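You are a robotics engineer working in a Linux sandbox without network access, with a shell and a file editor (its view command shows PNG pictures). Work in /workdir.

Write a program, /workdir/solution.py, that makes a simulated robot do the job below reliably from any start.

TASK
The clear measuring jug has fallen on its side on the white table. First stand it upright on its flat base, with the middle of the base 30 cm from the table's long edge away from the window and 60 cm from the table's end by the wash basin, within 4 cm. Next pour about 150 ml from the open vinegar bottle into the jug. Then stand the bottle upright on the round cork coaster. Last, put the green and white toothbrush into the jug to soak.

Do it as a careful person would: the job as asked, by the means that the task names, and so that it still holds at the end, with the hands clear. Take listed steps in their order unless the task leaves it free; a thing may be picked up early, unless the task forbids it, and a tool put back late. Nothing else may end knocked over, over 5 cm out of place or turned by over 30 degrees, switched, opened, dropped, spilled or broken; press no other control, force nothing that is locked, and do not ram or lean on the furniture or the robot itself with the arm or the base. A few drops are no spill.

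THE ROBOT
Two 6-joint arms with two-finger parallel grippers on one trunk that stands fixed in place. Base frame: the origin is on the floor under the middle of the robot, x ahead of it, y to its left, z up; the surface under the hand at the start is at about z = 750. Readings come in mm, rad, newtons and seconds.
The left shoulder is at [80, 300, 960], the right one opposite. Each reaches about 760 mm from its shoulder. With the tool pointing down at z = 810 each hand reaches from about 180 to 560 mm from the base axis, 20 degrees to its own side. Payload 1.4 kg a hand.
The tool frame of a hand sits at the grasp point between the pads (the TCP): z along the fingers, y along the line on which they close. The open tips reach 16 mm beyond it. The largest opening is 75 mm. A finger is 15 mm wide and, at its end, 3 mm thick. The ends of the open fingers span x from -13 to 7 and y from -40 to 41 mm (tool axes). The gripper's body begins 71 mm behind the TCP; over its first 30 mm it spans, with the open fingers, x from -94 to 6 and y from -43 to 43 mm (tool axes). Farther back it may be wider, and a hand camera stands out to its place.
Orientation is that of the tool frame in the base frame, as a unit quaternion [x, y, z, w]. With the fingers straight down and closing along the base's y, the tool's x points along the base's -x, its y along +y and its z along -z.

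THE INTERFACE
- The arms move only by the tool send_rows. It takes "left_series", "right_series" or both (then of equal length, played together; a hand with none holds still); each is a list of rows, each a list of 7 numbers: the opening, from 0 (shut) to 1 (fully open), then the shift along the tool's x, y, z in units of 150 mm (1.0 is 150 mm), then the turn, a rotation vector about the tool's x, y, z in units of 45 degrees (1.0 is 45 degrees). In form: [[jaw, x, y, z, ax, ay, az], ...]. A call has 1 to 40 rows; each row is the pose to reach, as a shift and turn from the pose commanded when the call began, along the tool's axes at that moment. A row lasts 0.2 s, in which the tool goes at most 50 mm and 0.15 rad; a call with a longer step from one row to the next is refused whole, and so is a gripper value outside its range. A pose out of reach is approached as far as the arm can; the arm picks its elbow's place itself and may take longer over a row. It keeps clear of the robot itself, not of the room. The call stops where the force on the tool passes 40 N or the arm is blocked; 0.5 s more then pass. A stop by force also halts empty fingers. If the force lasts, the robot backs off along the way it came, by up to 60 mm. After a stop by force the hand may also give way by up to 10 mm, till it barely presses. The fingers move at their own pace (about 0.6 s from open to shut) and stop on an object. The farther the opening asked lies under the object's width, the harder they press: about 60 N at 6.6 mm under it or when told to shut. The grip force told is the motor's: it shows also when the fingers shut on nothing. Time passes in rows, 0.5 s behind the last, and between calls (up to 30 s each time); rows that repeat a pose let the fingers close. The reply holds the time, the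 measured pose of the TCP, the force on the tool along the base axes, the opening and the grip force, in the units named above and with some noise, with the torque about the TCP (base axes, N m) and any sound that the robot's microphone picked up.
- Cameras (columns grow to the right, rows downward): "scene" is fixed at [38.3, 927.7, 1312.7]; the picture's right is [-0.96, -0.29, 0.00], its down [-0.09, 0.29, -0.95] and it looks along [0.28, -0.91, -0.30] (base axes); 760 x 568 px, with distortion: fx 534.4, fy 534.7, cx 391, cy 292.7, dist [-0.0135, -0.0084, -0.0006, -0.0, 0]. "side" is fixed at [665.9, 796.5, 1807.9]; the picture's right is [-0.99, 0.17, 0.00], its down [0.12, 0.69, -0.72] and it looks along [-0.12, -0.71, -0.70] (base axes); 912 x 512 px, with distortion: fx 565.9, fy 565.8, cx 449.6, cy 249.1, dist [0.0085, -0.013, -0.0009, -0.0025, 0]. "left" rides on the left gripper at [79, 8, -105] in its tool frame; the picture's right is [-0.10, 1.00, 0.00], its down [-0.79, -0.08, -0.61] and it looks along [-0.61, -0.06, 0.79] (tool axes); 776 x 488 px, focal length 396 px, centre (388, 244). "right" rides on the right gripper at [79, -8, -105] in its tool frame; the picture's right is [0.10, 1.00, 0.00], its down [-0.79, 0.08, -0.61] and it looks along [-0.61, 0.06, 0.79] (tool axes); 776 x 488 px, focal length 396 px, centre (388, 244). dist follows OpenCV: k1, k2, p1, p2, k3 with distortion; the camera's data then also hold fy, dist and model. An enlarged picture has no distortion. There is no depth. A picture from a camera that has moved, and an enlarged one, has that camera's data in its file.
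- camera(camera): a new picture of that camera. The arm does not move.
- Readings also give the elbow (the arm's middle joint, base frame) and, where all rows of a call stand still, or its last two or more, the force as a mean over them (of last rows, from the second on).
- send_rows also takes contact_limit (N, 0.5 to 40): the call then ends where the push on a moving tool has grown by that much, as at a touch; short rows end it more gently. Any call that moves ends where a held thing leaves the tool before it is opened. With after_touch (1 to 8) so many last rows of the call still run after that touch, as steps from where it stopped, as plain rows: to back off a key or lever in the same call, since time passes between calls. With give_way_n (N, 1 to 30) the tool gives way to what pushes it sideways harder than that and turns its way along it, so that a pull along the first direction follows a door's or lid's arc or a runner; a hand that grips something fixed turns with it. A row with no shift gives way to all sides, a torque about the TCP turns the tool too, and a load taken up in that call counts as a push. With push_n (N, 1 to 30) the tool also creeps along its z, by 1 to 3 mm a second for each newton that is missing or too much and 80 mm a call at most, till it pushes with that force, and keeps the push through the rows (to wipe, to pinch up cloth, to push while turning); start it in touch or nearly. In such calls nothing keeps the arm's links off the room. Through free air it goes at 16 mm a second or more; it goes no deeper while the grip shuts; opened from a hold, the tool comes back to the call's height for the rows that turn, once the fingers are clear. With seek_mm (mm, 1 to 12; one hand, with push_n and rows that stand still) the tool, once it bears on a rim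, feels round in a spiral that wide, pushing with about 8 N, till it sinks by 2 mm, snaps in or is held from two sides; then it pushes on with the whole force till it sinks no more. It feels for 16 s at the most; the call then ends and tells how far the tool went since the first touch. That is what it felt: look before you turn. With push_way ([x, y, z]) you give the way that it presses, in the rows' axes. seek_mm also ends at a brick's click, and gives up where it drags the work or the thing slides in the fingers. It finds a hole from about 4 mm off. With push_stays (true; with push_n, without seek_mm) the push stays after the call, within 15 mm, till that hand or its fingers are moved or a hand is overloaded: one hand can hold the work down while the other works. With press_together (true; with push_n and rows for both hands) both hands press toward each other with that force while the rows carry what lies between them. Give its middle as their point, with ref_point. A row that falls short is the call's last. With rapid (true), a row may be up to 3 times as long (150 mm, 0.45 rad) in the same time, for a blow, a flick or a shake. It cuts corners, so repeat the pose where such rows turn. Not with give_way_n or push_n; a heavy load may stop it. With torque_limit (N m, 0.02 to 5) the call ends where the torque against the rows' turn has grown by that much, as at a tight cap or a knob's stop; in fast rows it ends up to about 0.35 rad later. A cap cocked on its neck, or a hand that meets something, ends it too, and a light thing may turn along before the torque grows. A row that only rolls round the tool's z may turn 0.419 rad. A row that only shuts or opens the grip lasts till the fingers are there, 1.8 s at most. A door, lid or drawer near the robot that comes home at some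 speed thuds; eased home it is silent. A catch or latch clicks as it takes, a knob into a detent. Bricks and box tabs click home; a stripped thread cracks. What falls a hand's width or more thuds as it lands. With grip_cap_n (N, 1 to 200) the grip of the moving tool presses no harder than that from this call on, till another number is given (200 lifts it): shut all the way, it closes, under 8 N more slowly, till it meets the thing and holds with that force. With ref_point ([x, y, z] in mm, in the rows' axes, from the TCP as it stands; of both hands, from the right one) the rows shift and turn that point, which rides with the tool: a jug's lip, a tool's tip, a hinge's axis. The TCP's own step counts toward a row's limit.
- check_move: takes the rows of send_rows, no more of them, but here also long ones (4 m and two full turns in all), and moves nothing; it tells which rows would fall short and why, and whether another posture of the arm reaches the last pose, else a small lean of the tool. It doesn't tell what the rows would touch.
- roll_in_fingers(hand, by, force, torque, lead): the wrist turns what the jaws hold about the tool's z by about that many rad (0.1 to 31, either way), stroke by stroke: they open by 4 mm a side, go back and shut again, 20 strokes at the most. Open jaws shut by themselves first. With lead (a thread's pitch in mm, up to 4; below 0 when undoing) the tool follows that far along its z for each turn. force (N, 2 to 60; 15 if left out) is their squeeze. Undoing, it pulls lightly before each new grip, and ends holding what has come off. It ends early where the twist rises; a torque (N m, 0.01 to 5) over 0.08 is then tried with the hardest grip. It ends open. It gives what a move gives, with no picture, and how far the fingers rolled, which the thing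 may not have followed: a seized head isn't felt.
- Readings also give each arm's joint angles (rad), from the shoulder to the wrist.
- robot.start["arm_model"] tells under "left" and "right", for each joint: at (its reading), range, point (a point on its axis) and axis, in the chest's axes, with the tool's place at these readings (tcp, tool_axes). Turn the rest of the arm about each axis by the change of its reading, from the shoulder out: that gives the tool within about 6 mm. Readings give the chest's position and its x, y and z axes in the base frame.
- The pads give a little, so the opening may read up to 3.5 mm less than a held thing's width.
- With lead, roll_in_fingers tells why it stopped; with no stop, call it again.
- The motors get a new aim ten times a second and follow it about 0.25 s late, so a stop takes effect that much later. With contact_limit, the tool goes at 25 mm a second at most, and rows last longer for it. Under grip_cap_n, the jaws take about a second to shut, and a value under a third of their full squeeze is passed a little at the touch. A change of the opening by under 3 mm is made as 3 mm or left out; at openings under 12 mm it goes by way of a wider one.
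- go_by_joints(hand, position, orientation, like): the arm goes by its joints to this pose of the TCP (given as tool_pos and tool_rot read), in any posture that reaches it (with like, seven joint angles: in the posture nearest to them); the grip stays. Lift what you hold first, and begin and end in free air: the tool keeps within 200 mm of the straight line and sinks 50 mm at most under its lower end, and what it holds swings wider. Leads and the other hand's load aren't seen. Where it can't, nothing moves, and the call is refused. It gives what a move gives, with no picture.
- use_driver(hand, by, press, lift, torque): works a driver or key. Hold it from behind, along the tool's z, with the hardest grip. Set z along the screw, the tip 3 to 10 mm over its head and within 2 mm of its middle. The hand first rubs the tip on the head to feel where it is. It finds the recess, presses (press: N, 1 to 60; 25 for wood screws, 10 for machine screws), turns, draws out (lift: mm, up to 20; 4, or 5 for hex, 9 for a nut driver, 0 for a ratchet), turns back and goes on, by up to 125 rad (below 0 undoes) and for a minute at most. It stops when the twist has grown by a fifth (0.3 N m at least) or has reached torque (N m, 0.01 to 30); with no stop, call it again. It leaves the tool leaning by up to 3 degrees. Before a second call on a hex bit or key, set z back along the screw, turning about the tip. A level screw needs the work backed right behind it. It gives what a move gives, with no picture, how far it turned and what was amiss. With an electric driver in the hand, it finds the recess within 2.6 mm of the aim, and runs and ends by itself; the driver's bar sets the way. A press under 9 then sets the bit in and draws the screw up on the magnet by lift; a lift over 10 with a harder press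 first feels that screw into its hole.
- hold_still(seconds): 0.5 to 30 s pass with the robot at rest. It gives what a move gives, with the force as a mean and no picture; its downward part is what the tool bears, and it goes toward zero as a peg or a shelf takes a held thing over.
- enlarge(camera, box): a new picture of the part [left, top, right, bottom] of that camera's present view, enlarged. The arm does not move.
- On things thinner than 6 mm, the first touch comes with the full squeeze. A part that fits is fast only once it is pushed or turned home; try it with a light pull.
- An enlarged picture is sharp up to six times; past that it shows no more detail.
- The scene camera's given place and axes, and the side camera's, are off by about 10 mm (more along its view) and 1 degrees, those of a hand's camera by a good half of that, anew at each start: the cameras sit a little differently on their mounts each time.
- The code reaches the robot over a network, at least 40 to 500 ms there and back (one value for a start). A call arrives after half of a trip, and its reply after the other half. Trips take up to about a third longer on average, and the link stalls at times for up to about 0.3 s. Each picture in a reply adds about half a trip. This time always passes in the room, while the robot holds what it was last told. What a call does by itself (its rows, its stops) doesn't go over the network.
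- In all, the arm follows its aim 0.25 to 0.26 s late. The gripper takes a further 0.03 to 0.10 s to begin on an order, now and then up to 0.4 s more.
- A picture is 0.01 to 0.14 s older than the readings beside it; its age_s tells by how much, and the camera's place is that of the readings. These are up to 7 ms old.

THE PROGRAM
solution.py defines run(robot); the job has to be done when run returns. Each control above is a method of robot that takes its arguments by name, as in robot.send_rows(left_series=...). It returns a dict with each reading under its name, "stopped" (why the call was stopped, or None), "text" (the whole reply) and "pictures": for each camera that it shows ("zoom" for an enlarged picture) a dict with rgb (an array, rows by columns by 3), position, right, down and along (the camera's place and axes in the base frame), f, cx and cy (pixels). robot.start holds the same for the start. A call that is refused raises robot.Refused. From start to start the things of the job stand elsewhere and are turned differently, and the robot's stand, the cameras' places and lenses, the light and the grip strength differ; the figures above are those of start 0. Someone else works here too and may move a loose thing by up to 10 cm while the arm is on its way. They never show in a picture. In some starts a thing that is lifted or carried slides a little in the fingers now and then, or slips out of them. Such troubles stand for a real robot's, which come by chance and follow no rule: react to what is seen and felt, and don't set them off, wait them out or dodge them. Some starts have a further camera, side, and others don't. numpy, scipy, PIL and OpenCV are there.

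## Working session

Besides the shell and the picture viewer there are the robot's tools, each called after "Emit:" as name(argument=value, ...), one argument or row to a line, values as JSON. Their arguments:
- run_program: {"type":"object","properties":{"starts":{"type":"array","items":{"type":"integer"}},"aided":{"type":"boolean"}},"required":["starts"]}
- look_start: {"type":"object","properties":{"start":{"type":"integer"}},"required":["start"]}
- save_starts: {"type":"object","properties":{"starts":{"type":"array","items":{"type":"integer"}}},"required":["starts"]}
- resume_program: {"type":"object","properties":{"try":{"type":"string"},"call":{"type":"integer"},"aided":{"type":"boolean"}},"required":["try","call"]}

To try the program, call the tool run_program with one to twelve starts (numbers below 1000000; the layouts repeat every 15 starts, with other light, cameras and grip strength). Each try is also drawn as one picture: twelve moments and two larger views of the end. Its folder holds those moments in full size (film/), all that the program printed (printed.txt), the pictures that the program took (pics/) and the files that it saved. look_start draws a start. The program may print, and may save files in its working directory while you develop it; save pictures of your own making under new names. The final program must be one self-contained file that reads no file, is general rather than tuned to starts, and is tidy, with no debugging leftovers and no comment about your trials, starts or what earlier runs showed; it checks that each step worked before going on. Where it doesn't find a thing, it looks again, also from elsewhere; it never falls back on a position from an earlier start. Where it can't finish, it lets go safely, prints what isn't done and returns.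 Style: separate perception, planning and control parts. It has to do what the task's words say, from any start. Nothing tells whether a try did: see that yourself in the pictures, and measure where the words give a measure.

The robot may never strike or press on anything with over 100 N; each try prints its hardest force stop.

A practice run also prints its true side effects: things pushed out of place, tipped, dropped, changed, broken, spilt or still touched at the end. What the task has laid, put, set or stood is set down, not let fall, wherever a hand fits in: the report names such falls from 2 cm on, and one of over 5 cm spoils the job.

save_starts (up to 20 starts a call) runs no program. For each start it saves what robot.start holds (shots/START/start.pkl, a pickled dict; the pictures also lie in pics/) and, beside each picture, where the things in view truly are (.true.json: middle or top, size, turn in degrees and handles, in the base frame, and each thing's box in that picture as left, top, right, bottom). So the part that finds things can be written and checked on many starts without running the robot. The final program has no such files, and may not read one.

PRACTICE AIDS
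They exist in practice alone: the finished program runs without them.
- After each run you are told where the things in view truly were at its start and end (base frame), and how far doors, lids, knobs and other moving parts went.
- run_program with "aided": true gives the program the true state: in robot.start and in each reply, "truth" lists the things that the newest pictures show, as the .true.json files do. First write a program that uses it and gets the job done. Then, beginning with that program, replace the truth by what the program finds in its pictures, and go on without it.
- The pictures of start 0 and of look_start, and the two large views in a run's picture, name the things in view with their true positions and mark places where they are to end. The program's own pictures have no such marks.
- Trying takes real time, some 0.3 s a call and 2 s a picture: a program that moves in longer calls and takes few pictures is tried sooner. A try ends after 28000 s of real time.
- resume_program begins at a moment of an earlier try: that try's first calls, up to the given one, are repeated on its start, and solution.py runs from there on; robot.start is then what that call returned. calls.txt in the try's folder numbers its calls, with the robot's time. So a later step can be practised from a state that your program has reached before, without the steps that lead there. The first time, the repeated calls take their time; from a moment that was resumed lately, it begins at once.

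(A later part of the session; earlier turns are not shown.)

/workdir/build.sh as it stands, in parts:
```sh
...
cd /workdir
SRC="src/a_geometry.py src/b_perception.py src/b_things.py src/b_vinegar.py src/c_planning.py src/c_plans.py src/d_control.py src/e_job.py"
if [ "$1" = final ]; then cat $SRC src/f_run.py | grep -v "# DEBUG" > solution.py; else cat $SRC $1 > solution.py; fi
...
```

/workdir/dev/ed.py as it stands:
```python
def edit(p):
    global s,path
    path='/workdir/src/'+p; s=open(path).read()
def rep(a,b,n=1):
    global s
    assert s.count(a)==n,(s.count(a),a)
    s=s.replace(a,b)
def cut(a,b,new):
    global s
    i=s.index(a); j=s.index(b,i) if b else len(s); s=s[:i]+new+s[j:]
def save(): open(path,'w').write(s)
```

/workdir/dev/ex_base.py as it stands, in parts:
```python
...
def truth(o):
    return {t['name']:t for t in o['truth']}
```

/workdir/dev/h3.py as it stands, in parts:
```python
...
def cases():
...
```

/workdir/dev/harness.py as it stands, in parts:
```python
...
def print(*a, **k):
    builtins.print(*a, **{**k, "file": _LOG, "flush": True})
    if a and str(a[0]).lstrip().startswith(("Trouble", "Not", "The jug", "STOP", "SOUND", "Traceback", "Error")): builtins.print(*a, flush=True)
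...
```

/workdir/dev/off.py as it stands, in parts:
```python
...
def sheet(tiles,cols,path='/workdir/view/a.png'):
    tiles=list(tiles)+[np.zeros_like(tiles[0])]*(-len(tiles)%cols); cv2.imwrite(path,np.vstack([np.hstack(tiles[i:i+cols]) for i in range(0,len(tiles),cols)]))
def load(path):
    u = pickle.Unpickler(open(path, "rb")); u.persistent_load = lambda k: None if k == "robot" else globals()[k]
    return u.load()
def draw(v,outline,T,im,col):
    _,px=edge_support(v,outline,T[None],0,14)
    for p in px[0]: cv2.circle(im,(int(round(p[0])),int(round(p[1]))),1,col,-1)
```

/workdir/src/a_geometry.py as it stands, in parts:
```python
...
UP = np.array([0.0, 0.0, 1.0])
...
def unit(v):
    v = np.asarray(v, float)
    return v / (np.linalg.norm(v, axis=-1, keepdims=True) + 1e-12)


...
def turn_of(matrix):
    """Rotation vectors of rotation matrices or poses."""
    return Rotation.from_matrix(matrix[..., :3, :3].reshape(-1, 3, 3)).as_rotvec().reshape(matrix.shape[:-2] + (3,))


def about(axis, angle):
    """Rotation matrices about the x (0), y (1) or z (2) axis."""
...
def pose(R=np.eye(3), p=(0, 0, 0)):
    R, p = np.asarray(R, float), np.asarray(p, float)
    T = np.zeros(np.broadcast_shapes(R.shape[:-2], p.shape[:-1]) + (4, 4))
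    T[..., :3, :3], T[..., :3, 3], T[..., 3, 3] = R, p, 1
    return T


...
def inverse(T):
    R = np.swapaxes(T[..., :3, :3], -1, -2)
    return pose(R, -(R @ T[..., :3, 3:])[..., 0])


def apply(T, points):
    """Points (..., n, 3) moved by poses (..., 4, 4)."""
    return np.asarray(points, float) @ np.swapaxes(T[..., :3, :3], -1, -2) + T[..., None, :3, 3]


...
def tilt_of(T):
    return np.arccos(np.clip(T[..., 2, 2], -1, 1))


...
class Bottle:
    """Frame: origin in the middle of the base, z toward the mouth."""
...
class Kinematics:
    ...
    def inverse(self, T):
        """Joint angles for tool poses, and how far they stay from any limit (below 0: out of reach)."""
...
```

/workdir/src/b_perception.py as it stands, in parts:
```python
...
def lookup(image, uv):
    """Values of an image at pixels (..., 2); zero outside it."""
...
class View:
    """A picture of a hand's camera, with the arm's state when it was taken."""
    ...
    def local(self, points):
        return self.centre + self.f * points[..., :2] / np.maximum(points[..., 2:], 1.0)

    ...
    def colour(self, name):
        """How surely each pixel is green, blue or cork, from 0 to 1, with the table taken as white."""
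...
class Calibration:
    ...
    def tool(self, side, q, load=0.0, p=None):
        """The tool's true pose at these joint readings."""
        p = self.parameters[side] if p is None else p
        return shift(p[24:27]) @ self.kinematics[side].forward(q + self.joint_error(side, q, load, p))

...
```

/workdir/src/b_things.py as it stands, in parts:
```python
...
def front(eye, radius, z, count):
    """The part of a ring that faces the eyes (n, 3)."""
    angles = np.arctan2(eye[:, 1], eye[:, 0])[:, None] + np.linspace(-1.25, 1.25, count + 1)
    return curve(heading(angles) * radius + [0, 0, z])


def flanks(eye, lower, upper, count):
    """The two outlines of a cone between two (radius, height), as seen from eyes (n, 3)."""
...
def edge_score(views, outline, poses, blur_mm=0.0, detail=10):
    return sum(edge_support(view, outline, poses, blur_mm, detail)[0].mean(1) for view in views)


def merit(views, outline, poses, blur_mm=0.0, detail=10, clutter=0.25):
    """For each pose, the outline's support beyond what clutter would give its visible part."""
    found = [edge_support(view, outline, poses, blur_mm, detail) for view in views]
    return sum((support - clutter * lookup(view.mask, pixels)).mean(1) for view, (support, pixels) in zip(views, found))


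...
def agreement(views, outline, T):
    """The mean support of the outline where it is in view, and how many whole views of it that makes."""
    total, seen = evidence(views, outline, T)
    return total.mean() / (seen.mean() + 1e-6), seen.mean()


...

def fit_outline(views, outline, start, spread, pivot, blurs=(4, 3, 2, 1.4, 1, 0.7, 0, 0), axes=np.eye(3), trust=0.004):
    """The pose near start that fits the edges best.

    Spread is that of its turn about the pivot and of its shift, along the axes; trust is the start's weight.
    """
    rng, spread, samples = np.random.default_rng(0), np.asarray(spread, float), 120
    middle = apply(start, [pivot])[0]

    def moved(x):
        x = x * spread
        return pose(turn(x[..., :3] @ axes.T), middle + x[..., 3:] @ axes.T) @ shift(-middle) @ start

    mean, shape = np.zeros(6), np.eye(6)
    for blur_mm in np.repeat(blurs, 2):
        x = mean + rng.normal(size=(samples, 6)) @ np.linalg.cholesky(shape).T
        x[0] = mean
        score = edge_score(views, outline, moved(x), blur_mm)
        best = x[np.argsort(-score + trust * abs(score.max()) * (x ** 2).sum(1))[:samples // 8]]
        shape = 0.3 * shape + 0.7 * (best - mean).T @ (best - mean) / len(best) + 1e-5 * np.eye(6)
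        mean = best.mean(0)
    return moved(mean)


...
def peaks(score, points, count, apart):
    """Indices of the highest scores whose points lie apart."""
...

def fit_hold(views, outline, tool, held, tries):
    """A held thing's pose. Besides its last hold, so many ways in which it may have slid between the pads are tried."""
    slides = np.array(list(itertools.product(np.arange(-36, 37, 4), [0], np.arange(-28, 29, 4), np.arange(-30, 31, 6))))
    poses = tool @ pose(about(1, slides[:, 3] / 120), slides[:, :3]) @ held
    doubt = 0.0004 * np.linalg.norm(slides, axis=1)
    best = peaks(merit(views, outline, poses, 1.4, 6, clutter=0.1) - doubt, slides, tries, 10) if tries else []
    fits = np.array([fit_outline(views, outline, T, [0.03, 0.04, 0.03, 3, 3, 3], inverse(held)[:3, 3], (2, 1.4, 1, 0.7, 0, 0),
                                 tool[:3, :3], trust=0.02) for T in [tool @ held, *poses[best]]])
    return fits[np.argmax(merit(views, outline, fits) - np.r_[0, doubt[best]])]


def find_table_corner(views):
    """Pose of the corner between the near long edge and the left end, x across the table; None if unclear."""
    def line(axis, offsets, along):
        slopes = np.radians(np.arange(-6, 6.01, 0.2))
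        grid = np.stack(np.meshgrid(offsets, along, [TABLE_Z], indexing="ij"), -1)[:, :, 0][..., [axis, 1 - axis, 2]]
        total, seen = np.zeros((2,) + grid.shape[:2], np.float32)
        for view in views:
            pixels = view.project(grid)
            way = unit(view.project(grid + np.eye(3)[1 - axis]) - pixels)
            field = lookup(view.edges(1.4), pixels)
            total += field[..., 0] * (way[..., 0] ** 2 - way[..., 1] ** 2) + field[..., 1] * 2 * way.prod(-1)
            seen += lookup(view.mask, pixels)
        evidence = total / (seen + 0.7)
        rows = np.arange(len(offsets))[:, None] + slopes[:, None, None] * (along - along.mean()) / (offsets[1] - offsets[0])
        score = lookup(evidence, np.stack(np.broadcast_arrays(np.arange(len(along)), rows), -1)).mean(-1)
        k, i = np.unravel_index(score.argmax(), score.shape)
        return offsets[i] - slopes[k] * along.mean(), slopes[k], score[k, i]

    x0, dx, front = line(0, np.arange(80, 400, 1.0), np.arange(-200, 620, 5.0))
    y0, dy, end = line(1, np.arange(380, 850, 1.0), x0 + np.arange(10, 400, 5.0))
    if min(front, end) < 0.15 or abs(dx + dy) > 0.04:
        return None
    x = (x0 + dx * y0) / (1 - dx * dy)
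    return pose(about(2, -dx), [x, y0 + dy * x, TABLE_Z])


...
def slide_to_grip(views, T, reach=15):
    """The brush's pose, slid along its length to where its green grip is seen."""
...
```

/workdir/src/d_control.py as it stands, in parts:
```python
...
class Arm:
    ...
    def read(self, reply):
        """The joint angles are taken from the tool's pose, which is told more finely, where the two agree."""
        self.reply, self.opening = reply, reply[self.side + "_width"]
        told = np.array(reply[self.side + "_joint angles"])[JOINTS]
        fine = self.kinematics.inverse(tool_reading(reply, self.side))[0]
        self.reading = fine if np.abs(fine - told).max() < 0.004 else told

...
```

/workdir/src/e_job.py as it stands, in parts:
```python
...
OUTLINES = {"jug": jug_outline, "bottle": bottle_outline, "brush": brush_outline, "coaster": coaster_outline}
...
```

View /workdir/view/a.png

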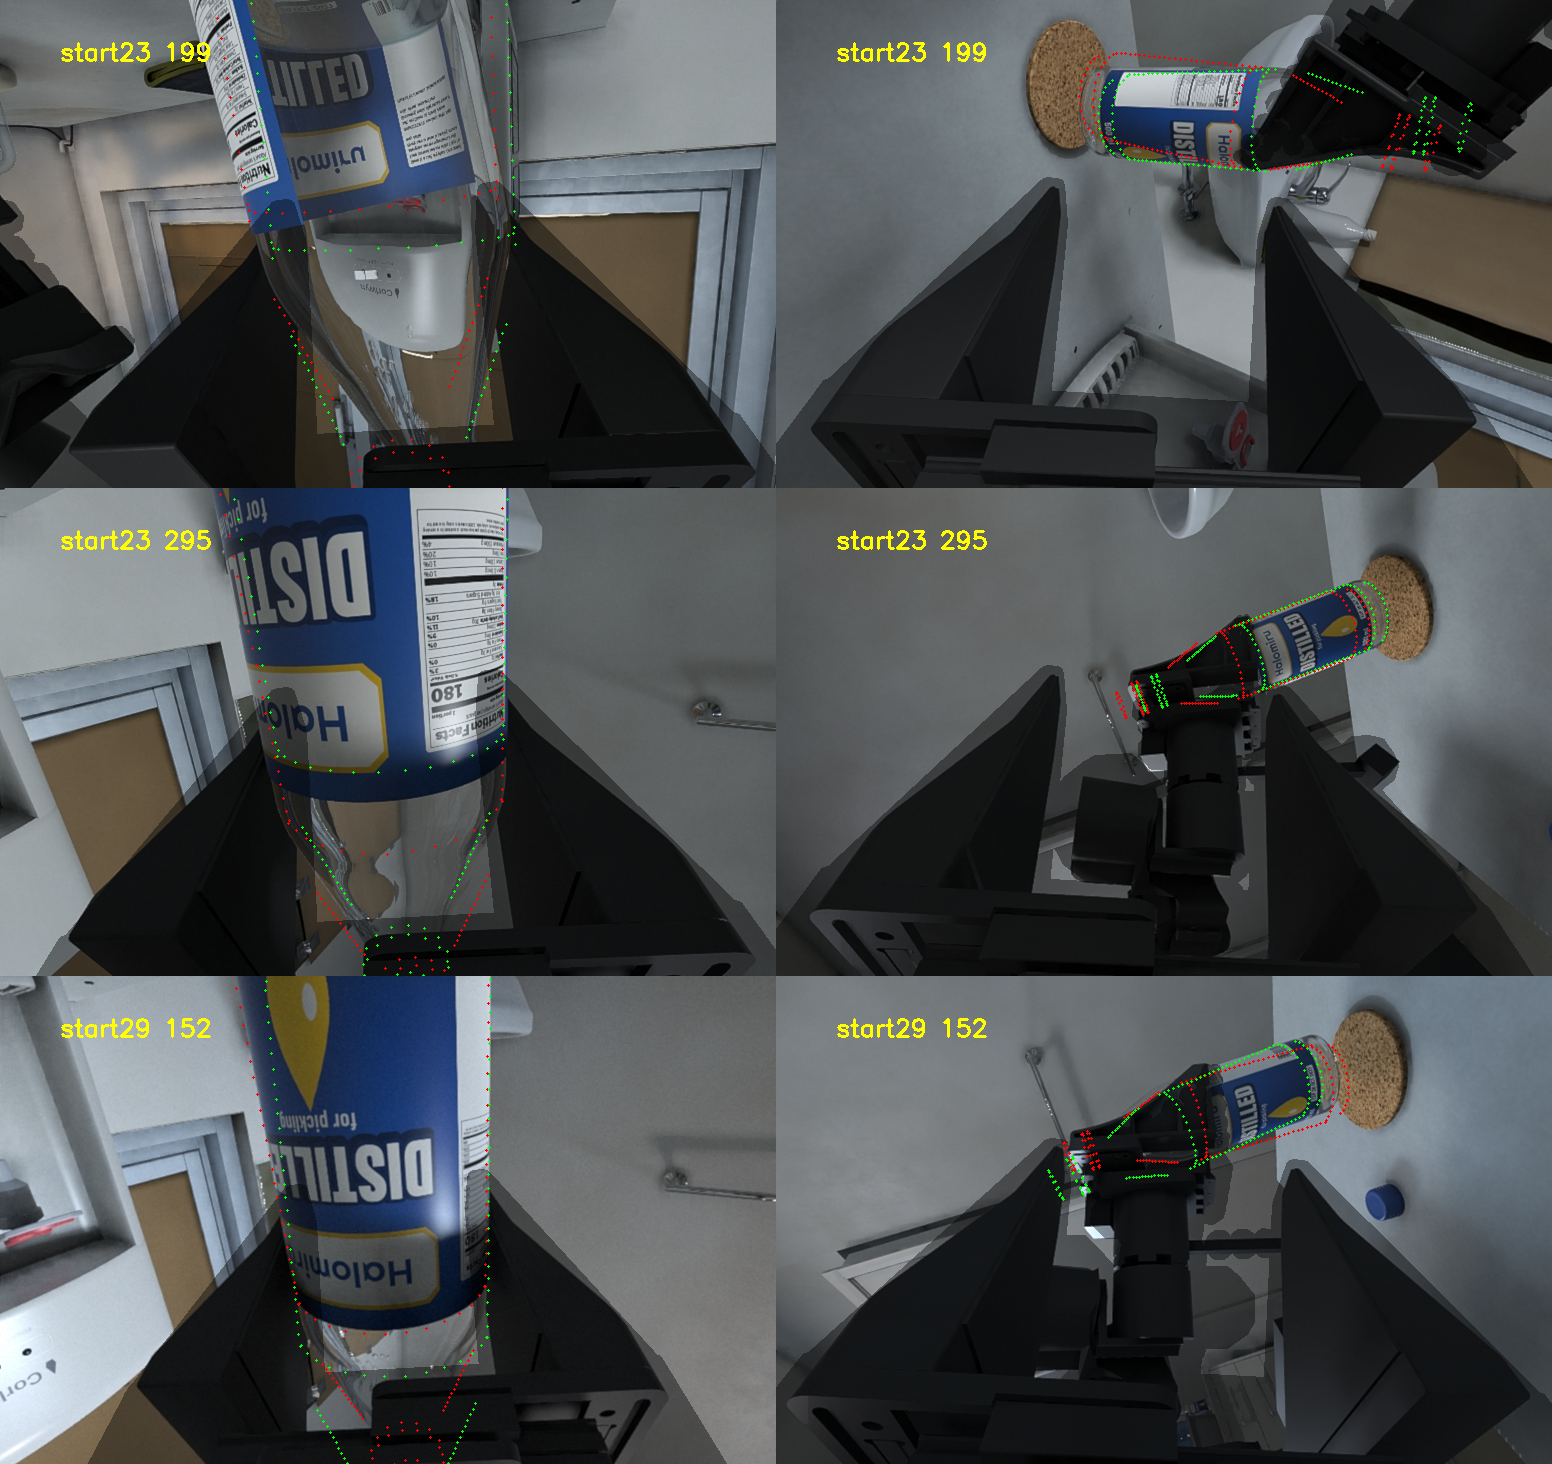

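```bash
cd /workdir && cat > dev/t2.py <<'EOF'
exec(open('/workdir/dev/off.py').read())
run,word,a,b=sys.argv[1],sys.argv[2],int(sys.argv[3]),int(sys.argv[4])
T=pickle.load(open(f'runs/{run}/truth.pkl','rb')); S={s[0]:s for s in pickle.load(open(f'runs/{run}/sends.pkl','rb'))}
job,_=load(sorted(glob.glob(f'runs/{run}/cp_*.pkl'),key=lambda f:abs(int(f.split('_')[-1][:-4])-a))[0])
for n in range(a,b+1):
    line=f'{n} '
    if n in S:
        _,side,ld,q0,c0,c,q,stop,F,M,op=S[n]; P=job.calibration.tool(side,q,ld); line+=f"{side[0]} {P[:3,3].round()} z{P[:3,2].round(2)} ld{ld:.2f} F{np.round(F)} op{op} {stop or ''}"
    line+=' '.join(f" {t['name'][:7]} {t['centre']} y{t.get('yaw')} t{t.get('tilt')}" for t in T.get(n,[]) if any(w in t['name'] for w in word.split(',')))
    print(line)
EOF
python3 dev/t2.py 028_start23 jug 76 93
```

```text
76  measuri [512.0, -44.0, 853.0] y11.0 t1
77  measuri [512.0, -44.0, 852.0] y11.0 t1
78  measuri [512.0, -44.0, 852.0] y11.0 t1
79 l [505.  15. 894.] z[ 0.78 -0.02 -0.63] ld0.12 F[-4.  4. -2.] op4.0  measuri [522.0, -47.0, 832.0] y10.0 t3
80 l [506.  13. 886.] z[ 0.78 -0.02 -0.62] ld0.12 F[-2.  1.  2.] op4.0  measuri [523.0, -50.0, 825.0] y9.0 t3
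81 l [505.  13. 886.] z[ 0.78 -0.02 -0.63] ld0.00 F[-2.  2. -0.] op4.0  measuri [522.0, -49.0, 825.0] y10.0 t3
82 l [505.  13. 886.] z[ 0.78 -0.02 -0.62] ld0.00 F[ 0. -1. -1.] op38.0  measuri [523.0, -50.0, 822.0] y10.0 t0
83 l [480.  14. 906.] z[ 0.78 -0.02 -0.63] ld0.00 F[ 4. -3. -0.] op38.0  measuri [523.0, -50.0, 822.0] y10.0 t0
84 l [456.  15. 924.] z[ 0.78 -0.02 -0.62] ld0.00 F[ 4. -3.  0.] op38.0  measuri [523.0, -50.0, 822.0] y10.0 t0
85 l [ 326.  299. 1201.] z[ 0.74  0.   -0.67] ld0.00 F[ 0.  0. -5.] op74.9  measuri [523.0, -50.0, 822.0] y10.0 t0
86 r [ 454. -139. 1029.] z[ 0.31  0.08 -0.95] ld0.00 F[3. 1. 2.] op74.9  measuri [474.0, -80.0, 822.0] y9.0 t0
87 r [ 454. -140. 1029.] z[ 0.31  0.08 -0.95] ld0.00 F[-1.  1. -1.] op74.9  measuri [474.0, -80.0, 822.0] y9.0 t0
88  measuri [474.0, -80.0, 822.0] y9.0 t0
89  measuri [474.0, -80.0, 822.0] y9.0 t0
90 r [ 355.    1. 1021.] z[ 0.77 -0.23 -0.59] ld0.00 F[0. 2. 1.] op74.9  measuri [474.0, -80.0, 822.0] y9.0 t0
91 r [ 356.    1. 1021.] z[ 0.77 -0.24 -0.59] ld0.00 F[-0. -2.  1.] op74.9  measuri [474.0, -80.0, 822.0] y9.0 t0
92  measuri [474.0, -80.0, 822.0] y9.0 t0
93  measuri [474.0, -80.0, 822.0] y9.0 t0
```

```bash
cd /workdir && cat > /tmp/p2.py <<'EOF'
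exec(open('/workdir/dev/ed.py').read())
edit('b_things.py')
cut('''def fit_outline(views, outline, start''','''    rng, spread, samples''','''def fit_outline(views, outline, *start, **options):
    return fit_pose(functools.partial(edge_score, views, outline), *start, **options)


def fit_pose(rate, start, spread, pivot, blurs=(4, 3, 2, 1.4, 1, 0.7, 0, 0), axes=np.eye(3), trust=0.004):
    """The pose near start that rate(poses, blur) scores highest.

    Spread is that of its turn about the pivot and of its shift, along the axes; trust is the start's weight.
    """
''')
rep("score = edge_score(views, outline, moved(x), blur_mm)","score = rate(moved(x), blur_mm)")
cut('''def fit_hold(''','''def find_table_corner''','''def label_score(views, poses, blur_mm=0.0):
    """For each pose of the bottle, how much bluer the picture is just inside its label's outline than just outside."""
    score = 0.0
    for view, sign in itertools.product(views, (1, -1)):
        relative, inset = inverse(view.pose) @ poses, sign * (2.0 + blur_mm)
        eye, radius, (low, high) = inverse(relative)[:, :3, 3], Bottle.RADIUS, Bottle.LABEL + np.array([inset, -inset])
        lines = [front(eye, radius, z, 10) for z in (low, high)] + flanks(eye, (radius - inset, low), (radius - inset, high), 10)
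        points = apply(relative, np.concatenate([points for points, _ in lines], 1))
        score = score + sign * lookup(view.colour("blue"), view.local(points)).mean(1)
    return score


def fit_hold(views, outline, tool, held, tries):
    """A held thing's pose. Besides its last hold, so many ways in which it may have slid between the pads are tried."""
    def rate(poses, blur_mm=0.0, detail=10):
        edges = merit(views, outline, poses, blur_mm, detail, clutter=0.1 if blur_mm else 0.25)
        return edges + (LABEL_WEIGHT * label_score(views, poses, blur_mm) if outline is bottle_outline else 0)

    slides = np.array(list(itertools.product(np.arange(-36, 37, 4), [0], np.arange(-28, 29, 4), np.arange(-30, 31, 6))))
    poses = tool @ pose(about(1, slides[:, 3] / 120), slides[:, :3]) @ held
    doubt = 0.0004 * np.linalg.norm(slides, axis=1)
    best = peaks(rate(poses, 1.4, 6) - doubt, slides, tries, 10) if tries else []
    fits = np.array([fit_pose(rate, T, [0.03, 0.04, 0.03, 3, 3, 3], inverse(held)[:3, 3], (2, 1.4, 1, 0.7, 0, 0),
                              tool[:3, :3], trust=0.02) for T in [tool @ held, *poses[best]]])
    return fits[np.argmax(rate(fits) - np.r_[0, doubt[best]])]


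LABEL_WEIGHT = 0.5


''')
save()
EOF
python3 /tmp/p2.py; cat > dev/h7.py <<'EOF'
exec(open('/workdir/dev/h3.py').read().split("if __name__")[0])
E=collections.defaultdict(list)
for run,n,name,views,tool,held in cases():
    if name!='bottle' or len(views)!=2: continue
    t=[t for t in pickle.load(open(f'runs/{run}/truth.pkl','rb'))[n] if 'vinegar' in t['name']][0]
    def err(T): return apply(T,[[0,0,116.5]])[0,2]-t['centre'][2], np.degrees(tilt_of(T))-t['tilt']
    line=f"{run[1:]} {n} tilt {t['tilt']} before {err(tool@held)[0]:.0f} |"
    for k,(w,vs) in enumerate(((0,views),(0.5,views),(0,views[1:]),(0.5,views[1:]),(1.0,views[1:]))):
        LABEL_WEIGHT=w; e=err(fit_hold(vs,bottle_outline,tool,held,4)); E[k].append(e); line+=f" {e[0]:3.0f},{e[1]:3.0f} |"
    print(line,flush=True); View.DERIVED.clear()
for k,e in E.items(): print(k,np.mean(e,0).round(1),np.sqrt(np.mean(np.square(e),0)).round(1),np.abs(e).max(0).round(1))
EOF
time python3 dev/h7.py
```

```text
25_start0 158 tilt 1 before 2 |   3,  0 |   4,  0 |   3,  1 |   3,  1 |   3,  1 |
25_start10 150 tilt 4 before 3 |   9, -0 |   8, -2 |   9, -0 |   8,  2 |   8,  2 |
25_start14 153 tilt 2 before 1 |  17,  1 |   5,  0 |   1,  1 |   5, -0 |   5, -0 |
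25_start2 160 tilt 1 before -4 |   9,  0 |   9,  1 |  -4,  6 |   9,  0 |  -4,  6 |
26_start16 158 tilt 1 before 0 |   4,  0 |   2, -0 |   4,  0 |   4,  0 |   4,  1 |
26_start18 148 tilt 1 before -2 |   1,  3 |   1,  2 |   1,  2 |   1,  2 |   1,  2 |
26_start19 155 tilt 1 before 10 |  12,  4 |  12,  2 |  12,  3 |  12,  3 |  12,  2 |
26_start20 153 tilt 1 before 0 |  11,  1 |   9,  1 |   5,  1 |   5,  1 |   5,  0 |
26_start21 153 tilt 4 before -6 |   4, -0 |   6, -1 |   5,  0 |   9,  1 |   6, -0 |
27_start22 154 tilt 5 before 4 |  -7,  1 |  10,  0 |  10,  2 |  10,  0 |  10,  0 |
27_start23 154 tilt 3 before 22 |   8,  1 |   5, -1 |   7,  0 |   5, -1 |   7, -1 |
27_start24 156 tilt 1 before 0 |  -7,  2 |  12,  6 |  -6,  1 |  -6,  1 |  -6,  1 |
27_start26 155 tilt 1 before 2 |   4,  0 |   6,  1 |   4,  1 |   4,  1 |   4,  1 |
27_start27 153 tilt 2 before 2 |   5,  4 |   6, -1 |   3,  5 |   5, -0 |   5, -0 |
28_start23 199 tilt 10 before -2 |  10, -3 |   8, -3 |   2, -3 |   8, -3 |   7, -3 |
28_start23 295 tilt 2 before 15 |  -0, -1 |  -0,  0 |   1, -2 |  -3,  1 |  -3,  1 |
28_start25 156 tilt 3 before 7 |   6, -2 |   6, -1 |   6, -2 |   6, -2 |   6, -1 |
28_start28 155 tilt 2 before 5 |  10,  1 |  14,  3 |  10,  0 |  10,  0 |  10,  0 |
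28_start29 152 tilt 2 before -1 |  15,  8 |   4,  1 |  15,  9 |   5,  1 |   7,  1 |
28_start29 243 tilt 0 before 2 |   2,  1 |   2,  1 |   2,  3 |   2,  3 |   2,  1 |
28_start30 156 tilt 1 before 4 |  -5,  0 |   4, -1 |  -0, -0 |  -1,  0 |  -5,  0 |
0 [5.5 1. ] [8.5 2.5] [17.4  8.5]
1 [6.2 0.5] [7.2 1.8] [13.5  6. ]
2 [4.2 1.3] [6.5 2.9] [15.2  8.6]
3 [4.9 0.5] [6.6 1.5] [12.2  3.2]
4 [4.  0.6] [6.3 1.7] [11.8  5.6]
real	1m58.395s
user	1m54.049s
sys	0m3.777s
```

```bash
cd /workdir && cat > dev/h8.py <<'EOF'
exec(open('/workdir/dev/h3.py').read().split("if __name__")[0])
E=collections.defaultdict(list)
for run,n,name,views,tool,held in cases():
    if name!='bottle' or len(views)!=2: continue
    TR=pickle.load(open(f'runs/{run}/truth.pkl','rb'))[n]
    t=[t for t in TR if 'vinegar' in t['name']][0]; c=[t for t in TR if 'coaster' in t['name']][0]
    cp=min((f for f in glob.glob(f'runs/{run}/cp_*.pkl') if int(f.split('_')[-1][:-4])>n),key=lambda f:int(f.split('_')[-1][:-4]))
    cal=load(cp)[0].calibration; i=[k for k,v in enumerate(cal.views) if v.side==views[1].side and np.allclose(v.q,views[1].q)][0]
    nm=sum(i in k for k in cal.matches); pre=views[1].own_pose; views[1].own_pose=cal.views[i].own_pose
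    C0=load(f'runs/{run}/views/{n:04d}.pkl')[1]['coaster']
    T=fit_hold(views[1:],bottle_outline,tool,held,4)
    v=views[1]; way=unit((C0[:3,3]-v.position)*[1,1,0]); axes=about(2,np.arctan2(way[1],way[0]))
    C=fit_outline([v],coaster_outline,C0,[0,0,0,4,4,0],(0,0,0),(3,2,1.4,1,.7,0,0),axes,trust=0.012)
    C3=fit_outline([v],coaster_outline,C0,[0,0,0,4,4,4],(0,0,0),(3,2,1.4,1,.7,0,0),axes,trust=0.012)
    mid=lambda T:apply(T,[[0,0,116.5]])[0]; true=np.array(t['centre'])-c['centre']+[0,0,3]
    es=[(mid(a)-b[:3,3]-true)@axes for a,b in ((tool@held,C0),(T,C0),(T,C),(T,C3))]
    for k,e in enumerate(es): E[k].append(e)
    print(f"{run[1:]} {n} matches {nm} tie dz {(apply(v.pose@inverse(pre),[C0[:3,3]])[0]-C0[:3,3])[2]:.1f} elev {np.degrees(np.arcsin(unit(v.position-C0[:3,3])[2])):.0f}",*[e.round().astype(int) for e in es],flush=True); View.DERIVED.clear()
for k,e in E.items(): print(k,np.mean(e,0).round(1),np.sqrt(np.mean(np.square(e),0)).round(1),np.abs(e).max(0).round(1))
EOF
time python3 dev/h8.py
```

```text
25_start0 158 matches 5 tie dz -2.2 elev 41 [3 8 2] [0 5 1] [7 2 1] [3 0 6]
25_start10 150 matches 5 tie dz -6.8 elev 40 [ 0 -1  3] [2 3 1] [1 0 1] [3 0 0]
25_start14 153 matches 6 tie dz -3.4 elev 34 [5 2 1] [4 2 1] [11  1  1] [5 2 4]
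25_start2 160 matches 5 tie dz -6.2 elev 37 [-3  0 -4] [  0   5 -11] [  0   6 -11] [ -1   6 -10]
26_start16 158 matches 2 tie dz -2.1 elev 37 [-2  0  0] [0 0 2] [ 5 -1  2] [ 6 -1  1]
26_start18 148 matches 5 tie dz -2.0 elev 41 [ 5  7 -2] [ 7  4 -1] [10  2 -1] [12  3 -5]
26_start19 155 matches 6 tie dz -9.0 elev 31 [ 11 -10  10] [-4  0  3] [-3  3  3] [-1  3  2]
26_start20 153 matches 6 tie dz -4.4 elev 37 [0 5 0] [1 1 1] [ 2 -1  1] [ 4  0 -1]
26_start21 153 matches 5 tie dz -3.4 elev 36 [-3  3 -6] [3 3 6] [6 2 6] [8 1 4]
27_start22 154 matches 4 tie dz -3.5 elev 39 [ 9 -1  4] [ 1 -3  6] [ 0 -4  6] [ 3 -4  2]
27_start23 154 matches 5 tie dz -5.2 elev 41 [-5  6 22] [0 0 0] [ 5 -1  0] [ 5 -1  0]
27_start24 156 matches 4 tie dz -7.2 elev 18 [-3  0  0] [ -7  -1 -13] [ -9   0 -13] [ -7   0 -14]
27_start26 155 matches 5 tie dz -4.7 elev 36 [ 1 -3  2] [4 0 0] [ 4 -2  0] [ 4 -2  0]
27_start27 153 matches 4 tie dz -4.5 elev 31 [4 7 2] [5 3 1] [3 0 1] [ 5  0 -1]
28_start23 199 matches 5 tie dz -5.6 elev 41 [ 0  2 -2] [-1  0  2] [-1 -1  2] [ 0 -1  1]
28_start23 295 matches 4 tie dz -1.4 elev 33 [ 3 -1 15] [ 6  1 -3] [16  3 -3] [12  8  2]
28_start25 156 matches 6 tie dz -6.5 elev 40 [6 5 7] [ 1 -2 -1] [ 6 -1 -1] [ 6 -1  0]
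28_start28 155 matches 3 tie dz -6.6 elev 36 [-3 -3  5] [-2 -1  3] [-1 -2  3] [ 0 -2  2]
28_start29 152 matches 5 tie dz -5.3 elev 33 [ 1  4 -1] [1 2 1] [8 1 1] [5 3 3]
28_start29 243 matches 5 tie dz -0.6 elev 34 [ 5 -5  2] [0 1 2] [7 4 2] [3 4 6]
28_start30 156 matches 4 tie dz 2.1 elev 39 [6 0 4] [3 1 1] [5 1 1] [7 1 0]
0 [1.9 1.1 3.1] [4.6 4.5 6.9] [10.7 10.3 22.1]
1 [1.2 1.2 0.1] [3.4 2.4 4.4] [ 7.3  5.4 13. ]
2 [3.9 0.5 0.1] [6.5 2.3 4.4] [16.3  5.5 13. ]
3 [3.9 0.9 0. ] [5.7 2.8 4.7] [11.6  8.  13.5]
real	0m28.949s
user	0m23.154s
sys	0m3.608s
```

```bash
cd /workdir && cat > dev/h9.py <<'EOF'
exec(open('/workdir/dev/h3.py').read().split("if __name__")[0])
def tied(run,n,v):
    cp=min((f for f in glob.glob(f'runs/{run}/cp_*.pkl') if int(f.split('_')[-1][:-4])>n),key=lambda f:int(f.split('_')[-1][:-4]))
    v.own_pose=[w for w in load(cp)[0].calibration.views if w.side==v.side and np.allclose(w.q,v.q)][0].own_pose
if __name__=='__main__':
  E=collections.defaultdict(list); tiles=[]
  for run,n,name,views,tool,held in cases():
    if name!='bottle' or len(views)!=2: continue
    TR=pickle.load(open(f'runs/{run}/truth.pkl','rb'))[n]
    t=[t for t in TR if 'vinegar' in t['name']][0]; c=[t for t in TR if 'coaster' in t['name']][0]; tied(run,n,views[1])
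    C0=load(f'runs/{run}/views/{n:04d}.pkl')[1]['coaster']
    mid=lambda T:apply(T,[[0,0,116.5]])[0]; true=np.array(t['centre'])-c['centre']+[0,0,3]; out=[]
    for k,(w,vs) in enumerate(((0.5,views),(1.0,views),(0.5,views+views[1:]),(0.5,views[1:]))):
        LABEL_WEIGHT=w; T=fit_hold(vs,bottle_outline,tool,held,4); e=np.r_[mid(T)-C0[:3,3]-true,np.degrees(tilt_of(T))-t['tilt']]; E[k].append(e); out.append(e.round().astype(int))
    if abs(e[2])>8:
        for v in views:
            im=v.rgb[...,::-1].copy(); im[v.mask==0]=im[v.mask==0]*0.6; draw(v,OUTLINES[name],tool@held,im,(0,0,255)); draw(v,OUTLINES[name],T,im,(0,255,0)); tiles.append(im)
    print(f"{run[1:]} {n}",*out,flush=True); View.DERIVED.clear()
  for k,e in E.items(): print(k,np.mean(e,0).round(1),np.sqrt(np.mean(np.square(e),0)).round(1),np.abs(e).max(0).round(1))
  sheet(tiles[:4],2)
EOF
time python3 dev/h9.py
```

```text
25_start0 158 [-4  1  1  1] [-4  1  1  1] [-4  2  1  1] [-4  3  1  0]
25_start10 150 [-2  2  1  2] [-2  2  1  2] [-2  2  1  2] [-2  2  1  2]
25_start14 153 [-3  2  2  0] [-3  2  2  0] [-3  2  2  0] [-4  3  1 -1]
25_start2 160 [-1 -4  0  0] [-2 -4  1  1] [-2 -4  1  1] [ -5   2 -11   6]
26_start16 158 [-1 -2  2  0] [-1 -2  1 -1] [-1 -1  2  0] [0 0 2 1]
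26_start18 148 [-1  2 -1  1] [-1  2 -2  0] [-1  2 -2  1] [ 1  8 -1  1]
26_start19 155 [2 2 1 0] [1 1 1 2] [0 1 1 2] [-1 -4  3  3]
26_start20 153 [-5 -3  4  1] [-3 -3  4  1] [-2 -1  2  0] [-1  1  1  0]
26_start21 153 [-4 -1  0  1] [-4 -1 -2  0] [-3 -1  1  0] [-1  4  6  0]
27_start22 154 [ 2  7  1 -1] [-2  3  1  2] [ 2  7  1 -1] [ 3  0  6 -1]
27_start23 154 [ 1  1  0 -1] [ 1  1  0 -1] [-3 -4  3  1] [ 0  0  0 -1]
27_start24 156 [ 1 20  8  2] [ 1 20  9  3] [ -1  -3 -13   1] [ -2  -7 -13   1]
27_start26 155 [1 2 1 0] [ 1  1  2 -1] [2 4 0 0] [2 4 0 1]
27_start27 153 [-3  5  2  0] [-3  4  2  0] [-3  4  2  0] [-2  6  1 -1]
28_start23 199 [-1 -2  2 -3] [-1 -2  2 -3] [-1 -2  2 -3] [ 0 -1  2 -3]
28_start23 295 [-1  1 -1  0] [-2  0 -1  1] [-1  1 -1  1] [-3  5 -3  1]
28_start25 156 [ 0  2 -1 -3] [-1  1  0 -2] [ 2  1 -1 -2] [ 2  0 -1 -2]
28_start28 155 [ 1 -2  3  0] [ 1 -2  3  1] [ 0 -2  3  0] [ 0 -2  3  0]
28_start29 152 [-2  0  1  1] [-2  0  1  1] [-2  0  1  1] [-2  0  1  1]
28_start29 243 [0 3 1 0] [-1  3  1  1] [-1  0  2  2] [-1 -1  2  2]
28_start30 156 [ 5 -3  2  0] [ 5 -2  2  0] [ 7 -2  0  1] [ 3 -1  1  1]
0 [-0.8  1.6  1.5  0.1] [2.5 5.1 2.4 1.2] [ 5.2 19.9  8.2  2.8]
1 [-1.1  1.3  1.4  0.4] [2.3 4.9 2.6 1.3] [ 4.6 20.2  8.9  2.6]
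2 [-0.8  0.3  0.4  0.4] [2.6 2.7 3.3 1.2] [ 7.   7.1 13.2  2.7]
3 [-0.8  1.2  0.1  0.5] [2.3 3.5 4.4 1.9] [ 4.8  8.1 13.   6.3]
real	1m50.588s
user	1m46.279s
sys	0m4.476s
```

View /workdir/view/a.png

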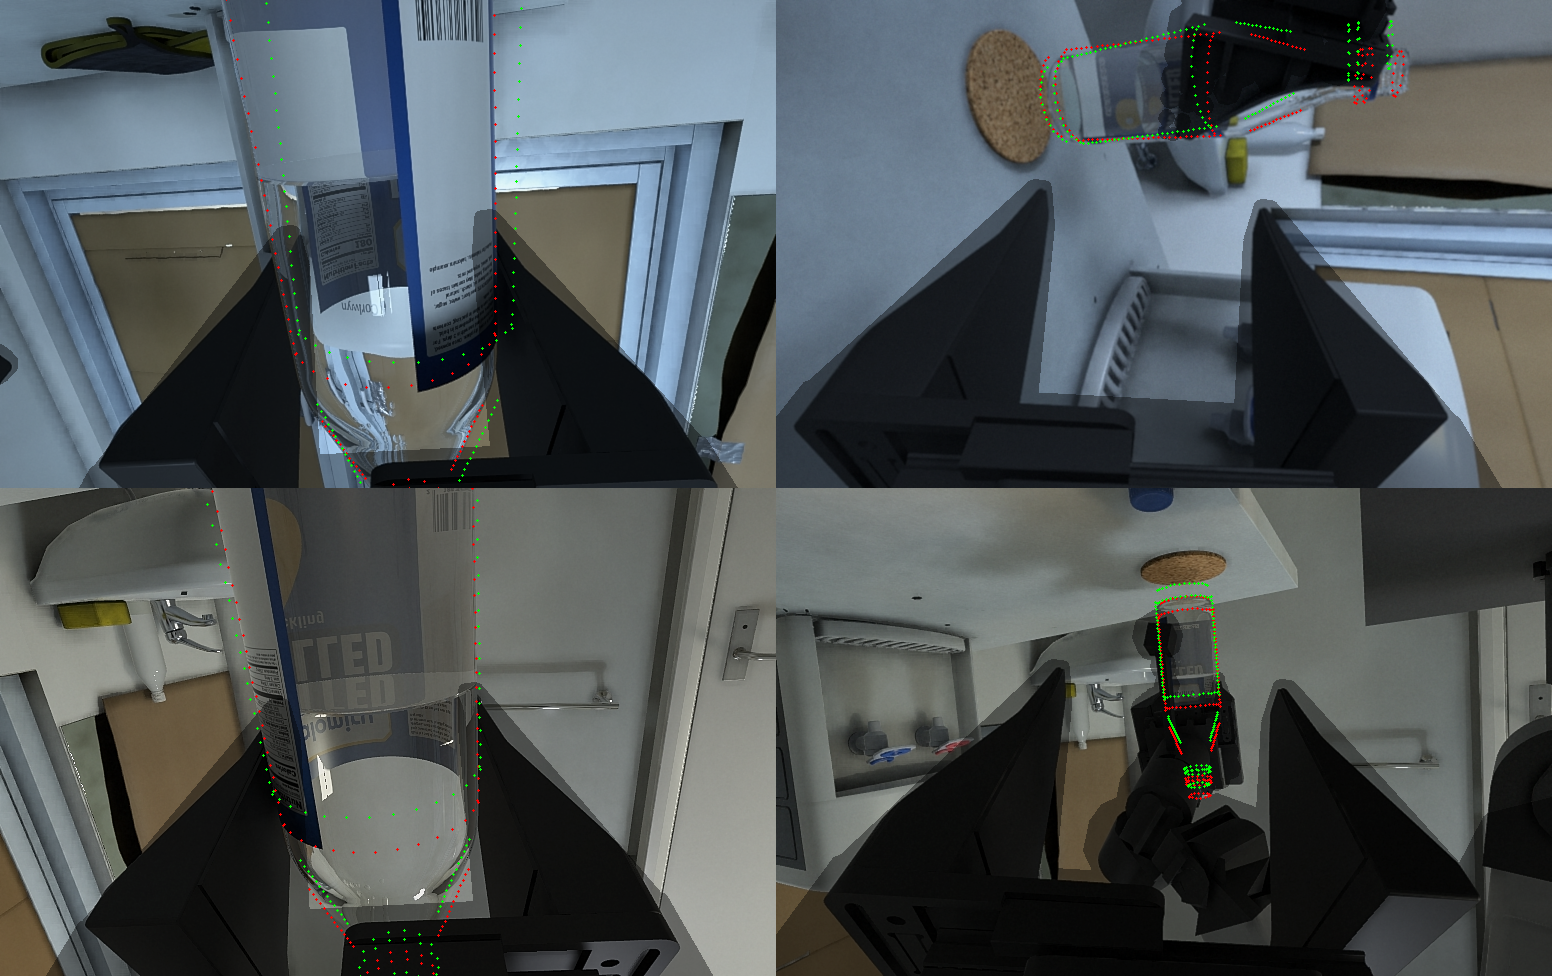

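```bash
cd /workdir && cat > /tmp/p3.py <<'EOF'
exec(open('/workdir/dev/ed.py').read())
edit('b_things.py')
rep('''    doubt = 0.0004 * np.linalg.norm(slides, axis=1)
''','''    not_downward = np.linalg.norm(slides[:, :3], axis=1) + slides[:, :3] @ tool[2, :3]
    doubt = 0.0004 * np.linalg.norm(slides, axis=1) + 0.0015 * not_downward
''')
rep('''LABEL_WEIGHT = 0.5


''','')
rep("LABEL_WEIGHT * label","0.5 * label")
save()
EOF
python3 /tmp/p3.py; cat > dev/h10.py <<'EOF'
exec(open('/workdir/dev/h9.py').read().split("if __name__")[0])
E=collections.defaultdict(list)
for run,n,name,views,tool,held in cases():
    if len(views)==2: tied(run,n,views[1])
    o=OUTLINES[name]
    def fit(h):
        T=fit_hold(views,o,tool,h,4); return slide_to_grip(views,T) if name=='brush' else T
    ref=fit(held); d=inverse(tool)@ref@inverse(held); line=f"{run[1:]} {n} {name} {d[:3,3].round().astype(int)} {np.degrees(turn_of(d))[1]:.0f} sup {agreement(views,o,ref)[0]:.2f} |"
    TR=pickle.load(open(f'runs/{run}/truth.pkl','rb'))[n]; t=[t for t in TR if {'bottle':'vinegar'}.get(name,name) in t['name']]
    if t: line+=f" dz {apply(ref,[{'bottle':[0,0,116.5],'jug':[14.5,0,72.5],'brush':[0,0,3]}[name]])[0,2]-t[0]['centre'][2]:.0f} dtilt {np.degrees(tilt_of(ref))-t[0]['tilt']:.0f} |"
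    H=inverse(tool)@ref; down={'bottle':H[:3,:3]@-UP,'jug':H[:3,:3]@-UP,'brush':H[:3,0]}[name]*[1,0,1]
    for s,a in ((28,0),(12,0.2)):
        T=fit(inverse(pose(about(1,a),unit(down)*s))@H); e=np.linalg.norm(apply(T,KEY[name])-apply(ref,KEY[name]),axis=1).max(); E[name,len(views)].append(e); line+=f" {e:.0f}"
    print(line,flush=True); View.DERIVED.clear()
for k,e in sorted(E.items()): print(k,len(e),np.median(e).round(1),(np.array(e)>12).mean().round(2),(np.array(e)>20).mean().round(2))
EOF
time python3 dev/h10.py | sort -k3,3 -s | tr -s ' '
```

```text
Traceback (most recent call last):
  File "/workdir/dev/h10.py", line 1, in <module>
    exec(open('/workdir/dev/h9.py').read().split("if __name__")[0])
    ~~~~^^^^^^^^^^^^^^^^^^^^^^^^^^^^^^^^^^^^^^^^^^^^^^^^^^^^^^^^^^^
  File "<string>", line 1
    exec(open('/workdir/dev/h3.py').read().split("
                                                 ^
SyntaxError: unterminated string literal (detected at line 1)

real	0m0.079s
user	0m0.082s
sys	0m0.005s
```

```bash
cd /workdir && (head -4 dev/h9.py; tail -n +2 dev/h10.py) > /tmp/x.py && mv /tmp/x.py dev/h10.py && time python3 dev/h10.py | sort -k3,3 -s | tr -s ' '
```

```text
('bottle', 1) 38 3.2 0.13 0.0
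('brush', 2) 40 3.4 0.1 0.05
('jug', 2) 40 0.8 0.0 0.0
('bottle', 2) 42 1.4 0.02 0.0
25_start0 118 bottle [ 1 0 -10] -3 sup 0.45 | dz 3 dtilt -0 | 2 1
25_start0 158 bottle [2 0 5] 0 sup 0.56 | dz 1 dtilt 1 | 1 2
25_start10 116 bottle [ 3 0 -10] -5 sup 0.45 | dz -0 dtilt -1 | 15 20
25_start10 150 bottle [-6 -1 -4] -5 sup 0.52 | dz 1 dtilt 2 | 1 1
25_start14 119 bottle [ 0 -1 -9] 2 sup 0.39 | dz 4 dtilt 0 | 7 7
25_start14 153 bottle [-1 -2 -1] -0 sup 0.58 | dz 2 dtilt 0 | 1 0
25_start2 118 bottle [-5 0 -2] -1 sup 0.56 | dz -1 dtilt -2 | 1 4
25_start2 160 bottle [-4 -1 0] -1 sup 0.43 | dz 0 dtilt -0 | 4 4
26_start16 119 bottle [ 2 0 -6] -0 sup 0.52 | dz -2 dtilt -1 | 6 7
26_start16 158 bottle [-1 1 0] -0 sup 0.60 | dz 2 dtilt -0 | 1 0
26_start18 113 bottle [ 1 -2 -9] -2 sup 0.45 | dz -0 dtilt -1 | 2 6
26_start18 148 bottle [3 1 5] -0 sup 0.50 | dz -2 dtilt 1 | 6 4
26_start19 114 bottle [ 5 -4 -13] -2 sup 0.51 | dz 6 dtilt 1 | 4 14
26_start19 155 bottle [12 1 -9] -0 sup 0.74 | dz 1 dtilt 0 | 4 4
26_start20 118 bottle [-4 5 -4] 2 sup 0.63 | dz 1 dtilt 2 | 12 12
26_start20 153 bottle [-4 -5 1] 0 sup 0.64 | dz 4 dtilt 1 | 1 1
26_start21 116 bottle [ 0 -1 -6] -3 sup 0.46 | dz 0 dtilt -1 | 6 0
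26_start21 153 bottle [ 2 -1 -4] -4 sup 0.48 | dz -1 dtilt 0 | 2 0
27_start22 117 bottle [-2 4 0] 3 sup 0.53 | dz -2 dtilt 3 | 14 13
27_start22 154 bottle [12 1 0] -6 sup 0.64 | dz -9 dtilt 1 | 12 11
27_start23 115 bottle [25 0 -1] 3 sup 0.58 | dz 1 dtilt 4 | 1 1
27_start23 154 bottle [18 5 14] -2 sup 0.55 | dz 0 dtilt -1 | 1 1
27_start24 120 bottle [ 0 -1 -2] 0 sup 0.46 | dz 1 dtilt -1 | 1 1
27_start24 156 bottle [-14 2 19] 3 sup 0.50 | dz 8 dtilt 2 | 2 1
27_start26 114 bottle [ 1 -3 -3] 0 sup 0.64 | dz 0 dtilt -1 | 2 2
27_start26 155 bottle [ 1 1 -2] -1 sup 0.59 | dz 1 dtilt 0 | 1 1
27_start27 116 bottle [ 2 1 -1] 0 sup 0.59 | dz 1 dtilt 2 | 1 1
27_start27 153 bottle [-1 -2 2] -1 sup 0.57 | dz 2 dtilt 0 | 6 1
28_start23 154 bottle [26 0 15] -9 sup 0.44 | dz -0 dtilt 9 | 2 1
28_start23 199 bottle [-4 -1 -3] -6 sup 0.63 | dz 2 dtilt -3 | 3 1
28_start23 295 bottle [16 0 3] -2 sup 0.76 | dz -1 dtilt 0 | 7 1
28_start25 119 bottle [ 0 -4 -5] 0 sup 0.52 | dz -1 dtilt 1 | 2 2
28_start25 156 bottle [-2 1 9] -0 sup 0.61 | dz -1 dtilt -3 | 8 1
28_start28 120 bottle [-1 2 -3] -1 sup 0.57 | dz 2 dtilt -0 | 5 3
28_start28 155 bottle [ 2 1 -1] -3 sup 0.62 | dz 3 dtilt 0 | 5 5
28_start29 115 bottle [ 1 5 -5] 1 sup 0.47 | dz 3 dtilt 1 | 4 3
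28_start29 152 bottle [-3 -1 1] -3 sup 0.54 | dz 1 dtilt 1 | 1 0
28_start29 243 bottle [ 2 0 -4] 0 sup 0.69 | dz 1 dtilt 0 | 6 6
28_start30 118 bottle [-2 -1 1] -0 sup 0.51 | dz -1 dtilt 1 | 6 4
28_start30 156 bottle [1 1 0] 0 sup 0.66 | dz 2 dtilt -0 | 1 0
25_start0 230 brush [ 1 -1 0] -0 sup 0.62 | dz 2 dtilt -0 | 2 2
25_start10 216 brush [ 2 0 -1] 1 sup 0.66 | dz -5 dtilt -4 | 0 0
25_start14 198 brush [8 0 1] 0 sup 0.53 | dz 1 dtilt 1 | 16 3
25_start2 252 brush [1 1 1] 1 sup 0.61 | dz 3 dtilt -1 | 1 1
26_start16 221 brush [0 0 1] -1 sup 0.53 | dz 3 dtilt -1 | 1 1
26_start18 191 brush [-2 0 -2] 1 sup 0.66 | dz -7 dtilt -0 | 2 2
26_start19 202 brush [0 1 2] -2 sup 0.73 | dz 2 dtilt 0 | 5 5
26_start20 200 brush [13 0 -8] -14 sup 0.67 | dz -3 dtilt 4 | 0 3
26_start21 195 brush [ 8 0 -5] 0 sup 0.56 | dz 1 dtilt -2 | 7 1
27_start22 217 brush [ 1 -2 -12] 4 sup 0.70 | dz -0 dtilt 3 | 4 4
27_start23 203 brush [-7 0 -5] 0 sup 0.49 | dz -38 dtilt 2 | 30 30
27_start24 203 brush [3 1 0] 0 sup 0.45 | dz 2 dtilt -3 | 8 0
27_start26 219 brush [ 1 1 -12] 4 sup 0.74 | dz -0 dtilt 3 | 3 4
27_start27 202 brush [ 1 0 -2] 1 sup 0.62 | dz 2 dtilt -2 | 11 7
28_start23 249 brush [ 1 0 -1] 2 sup 0.78 | dz -8 dtilt 1 | 1 9
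28_start25 205 brush [ 5 -1 -4] -5 sup 0.63 | dz -1 dtilt -0 | 7 8
28_start25 243 brush [-1 0 -3] 2 sup 0.57 | dz -13 dtilt 4 | 0 6
28_start28 198 brush [ 0 -1 -7] 5 sup 0.50 | dz -4 dtilt 4 | 5 6
28_start29 197 brush [ 8 1 -2] 1 sup 0.57 | dz 3 dtilt -0 | 14 2
28_start30 202 brush [ 1 -1 -3] 0 sup 0.59 | dz 3 dtilt -1 | 4 3
25_start0 77 jug [ 1 1 -1] -1 sup 0.51 | dz -2 dtilt -1 | 0 0
25_start10 75 jug [-5 0 -1] -4 sup 0.44 | dz 1 dtilt -1 | 1 1
25_start14 81 jug [1 1 1] -1 sup 0.40 | dz -1 dtilt -0 | 0 0
25_start2 79 jug [-1 0 3] -4 sup 0.48 | dz -0 dtilt 1 | 1 1
26_start16 79 jug [-7 2 -2] -0 sup 0.45 | dz 1 dtilt -0 | 2 4
26_start18 75 jug [-1 2 -3] 2 sup 0.46 | dz -2 dtilt 1 | 1 1
26_start19 76 jug [ 0 2 -2] -1 sup 0.47 | dz -0 dtilt -0 | 2 1
26_start20 79 jug [11 0 16] -3 sup 0.50 | dz -2 dtilt -0 | 0 0
26_start21 76 jug [ 2 3 -2] -1 sup 0.47 | dz -1 dtilt 0 | 1 1
27_start22 77 jug [2 0 0] 0 sup 0.48 | dz 1 dtilt 0 | 0 0
27_start23 76 jug [-1 1 3] -1 sup 0.49 | dz -2 dtilt 1 | 3 2
27_start24 79 jug [0 2 1] -2 sup 0.47 | dz -2 dtilt -1 | 1 2
27_start26 76 jug [-5 0 -2] -0 sup 0.51 | dz 1 dtilt -0 | 1 1
27_start27 75 jug [-4 1 1] 0 sup 0.54 | dz 0 dtilt -1 | 0 1
28_start23 76 jug [-4 2 6] -1 sup 0.51 | dz -2 dtilt -1 | 1 1
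28_start23 114 jug [1 0 0] -4 sup 0.54 | dz 1 dtilt -0 | 1 1
28_start25 78 jug [-1 4 -4] -3 sup 0.53 | dz -3 dtilt -0 | 0 0
28_start28 79 jug [-1 1 4] -5 sup 0.47 | dz -0 dtilt -5 | 7 6
28_start29 77 jug [-1 1 1] -1 sup 0.46 | dz -2 dtilt 0 | 4 6
28_start30 77 jug [-4 1 1] 0 sup 0.46 | dz 0 dtilt 1 | 1 1
real	4m6.981s
user	3m55.863s
sys	0m10.418s
```

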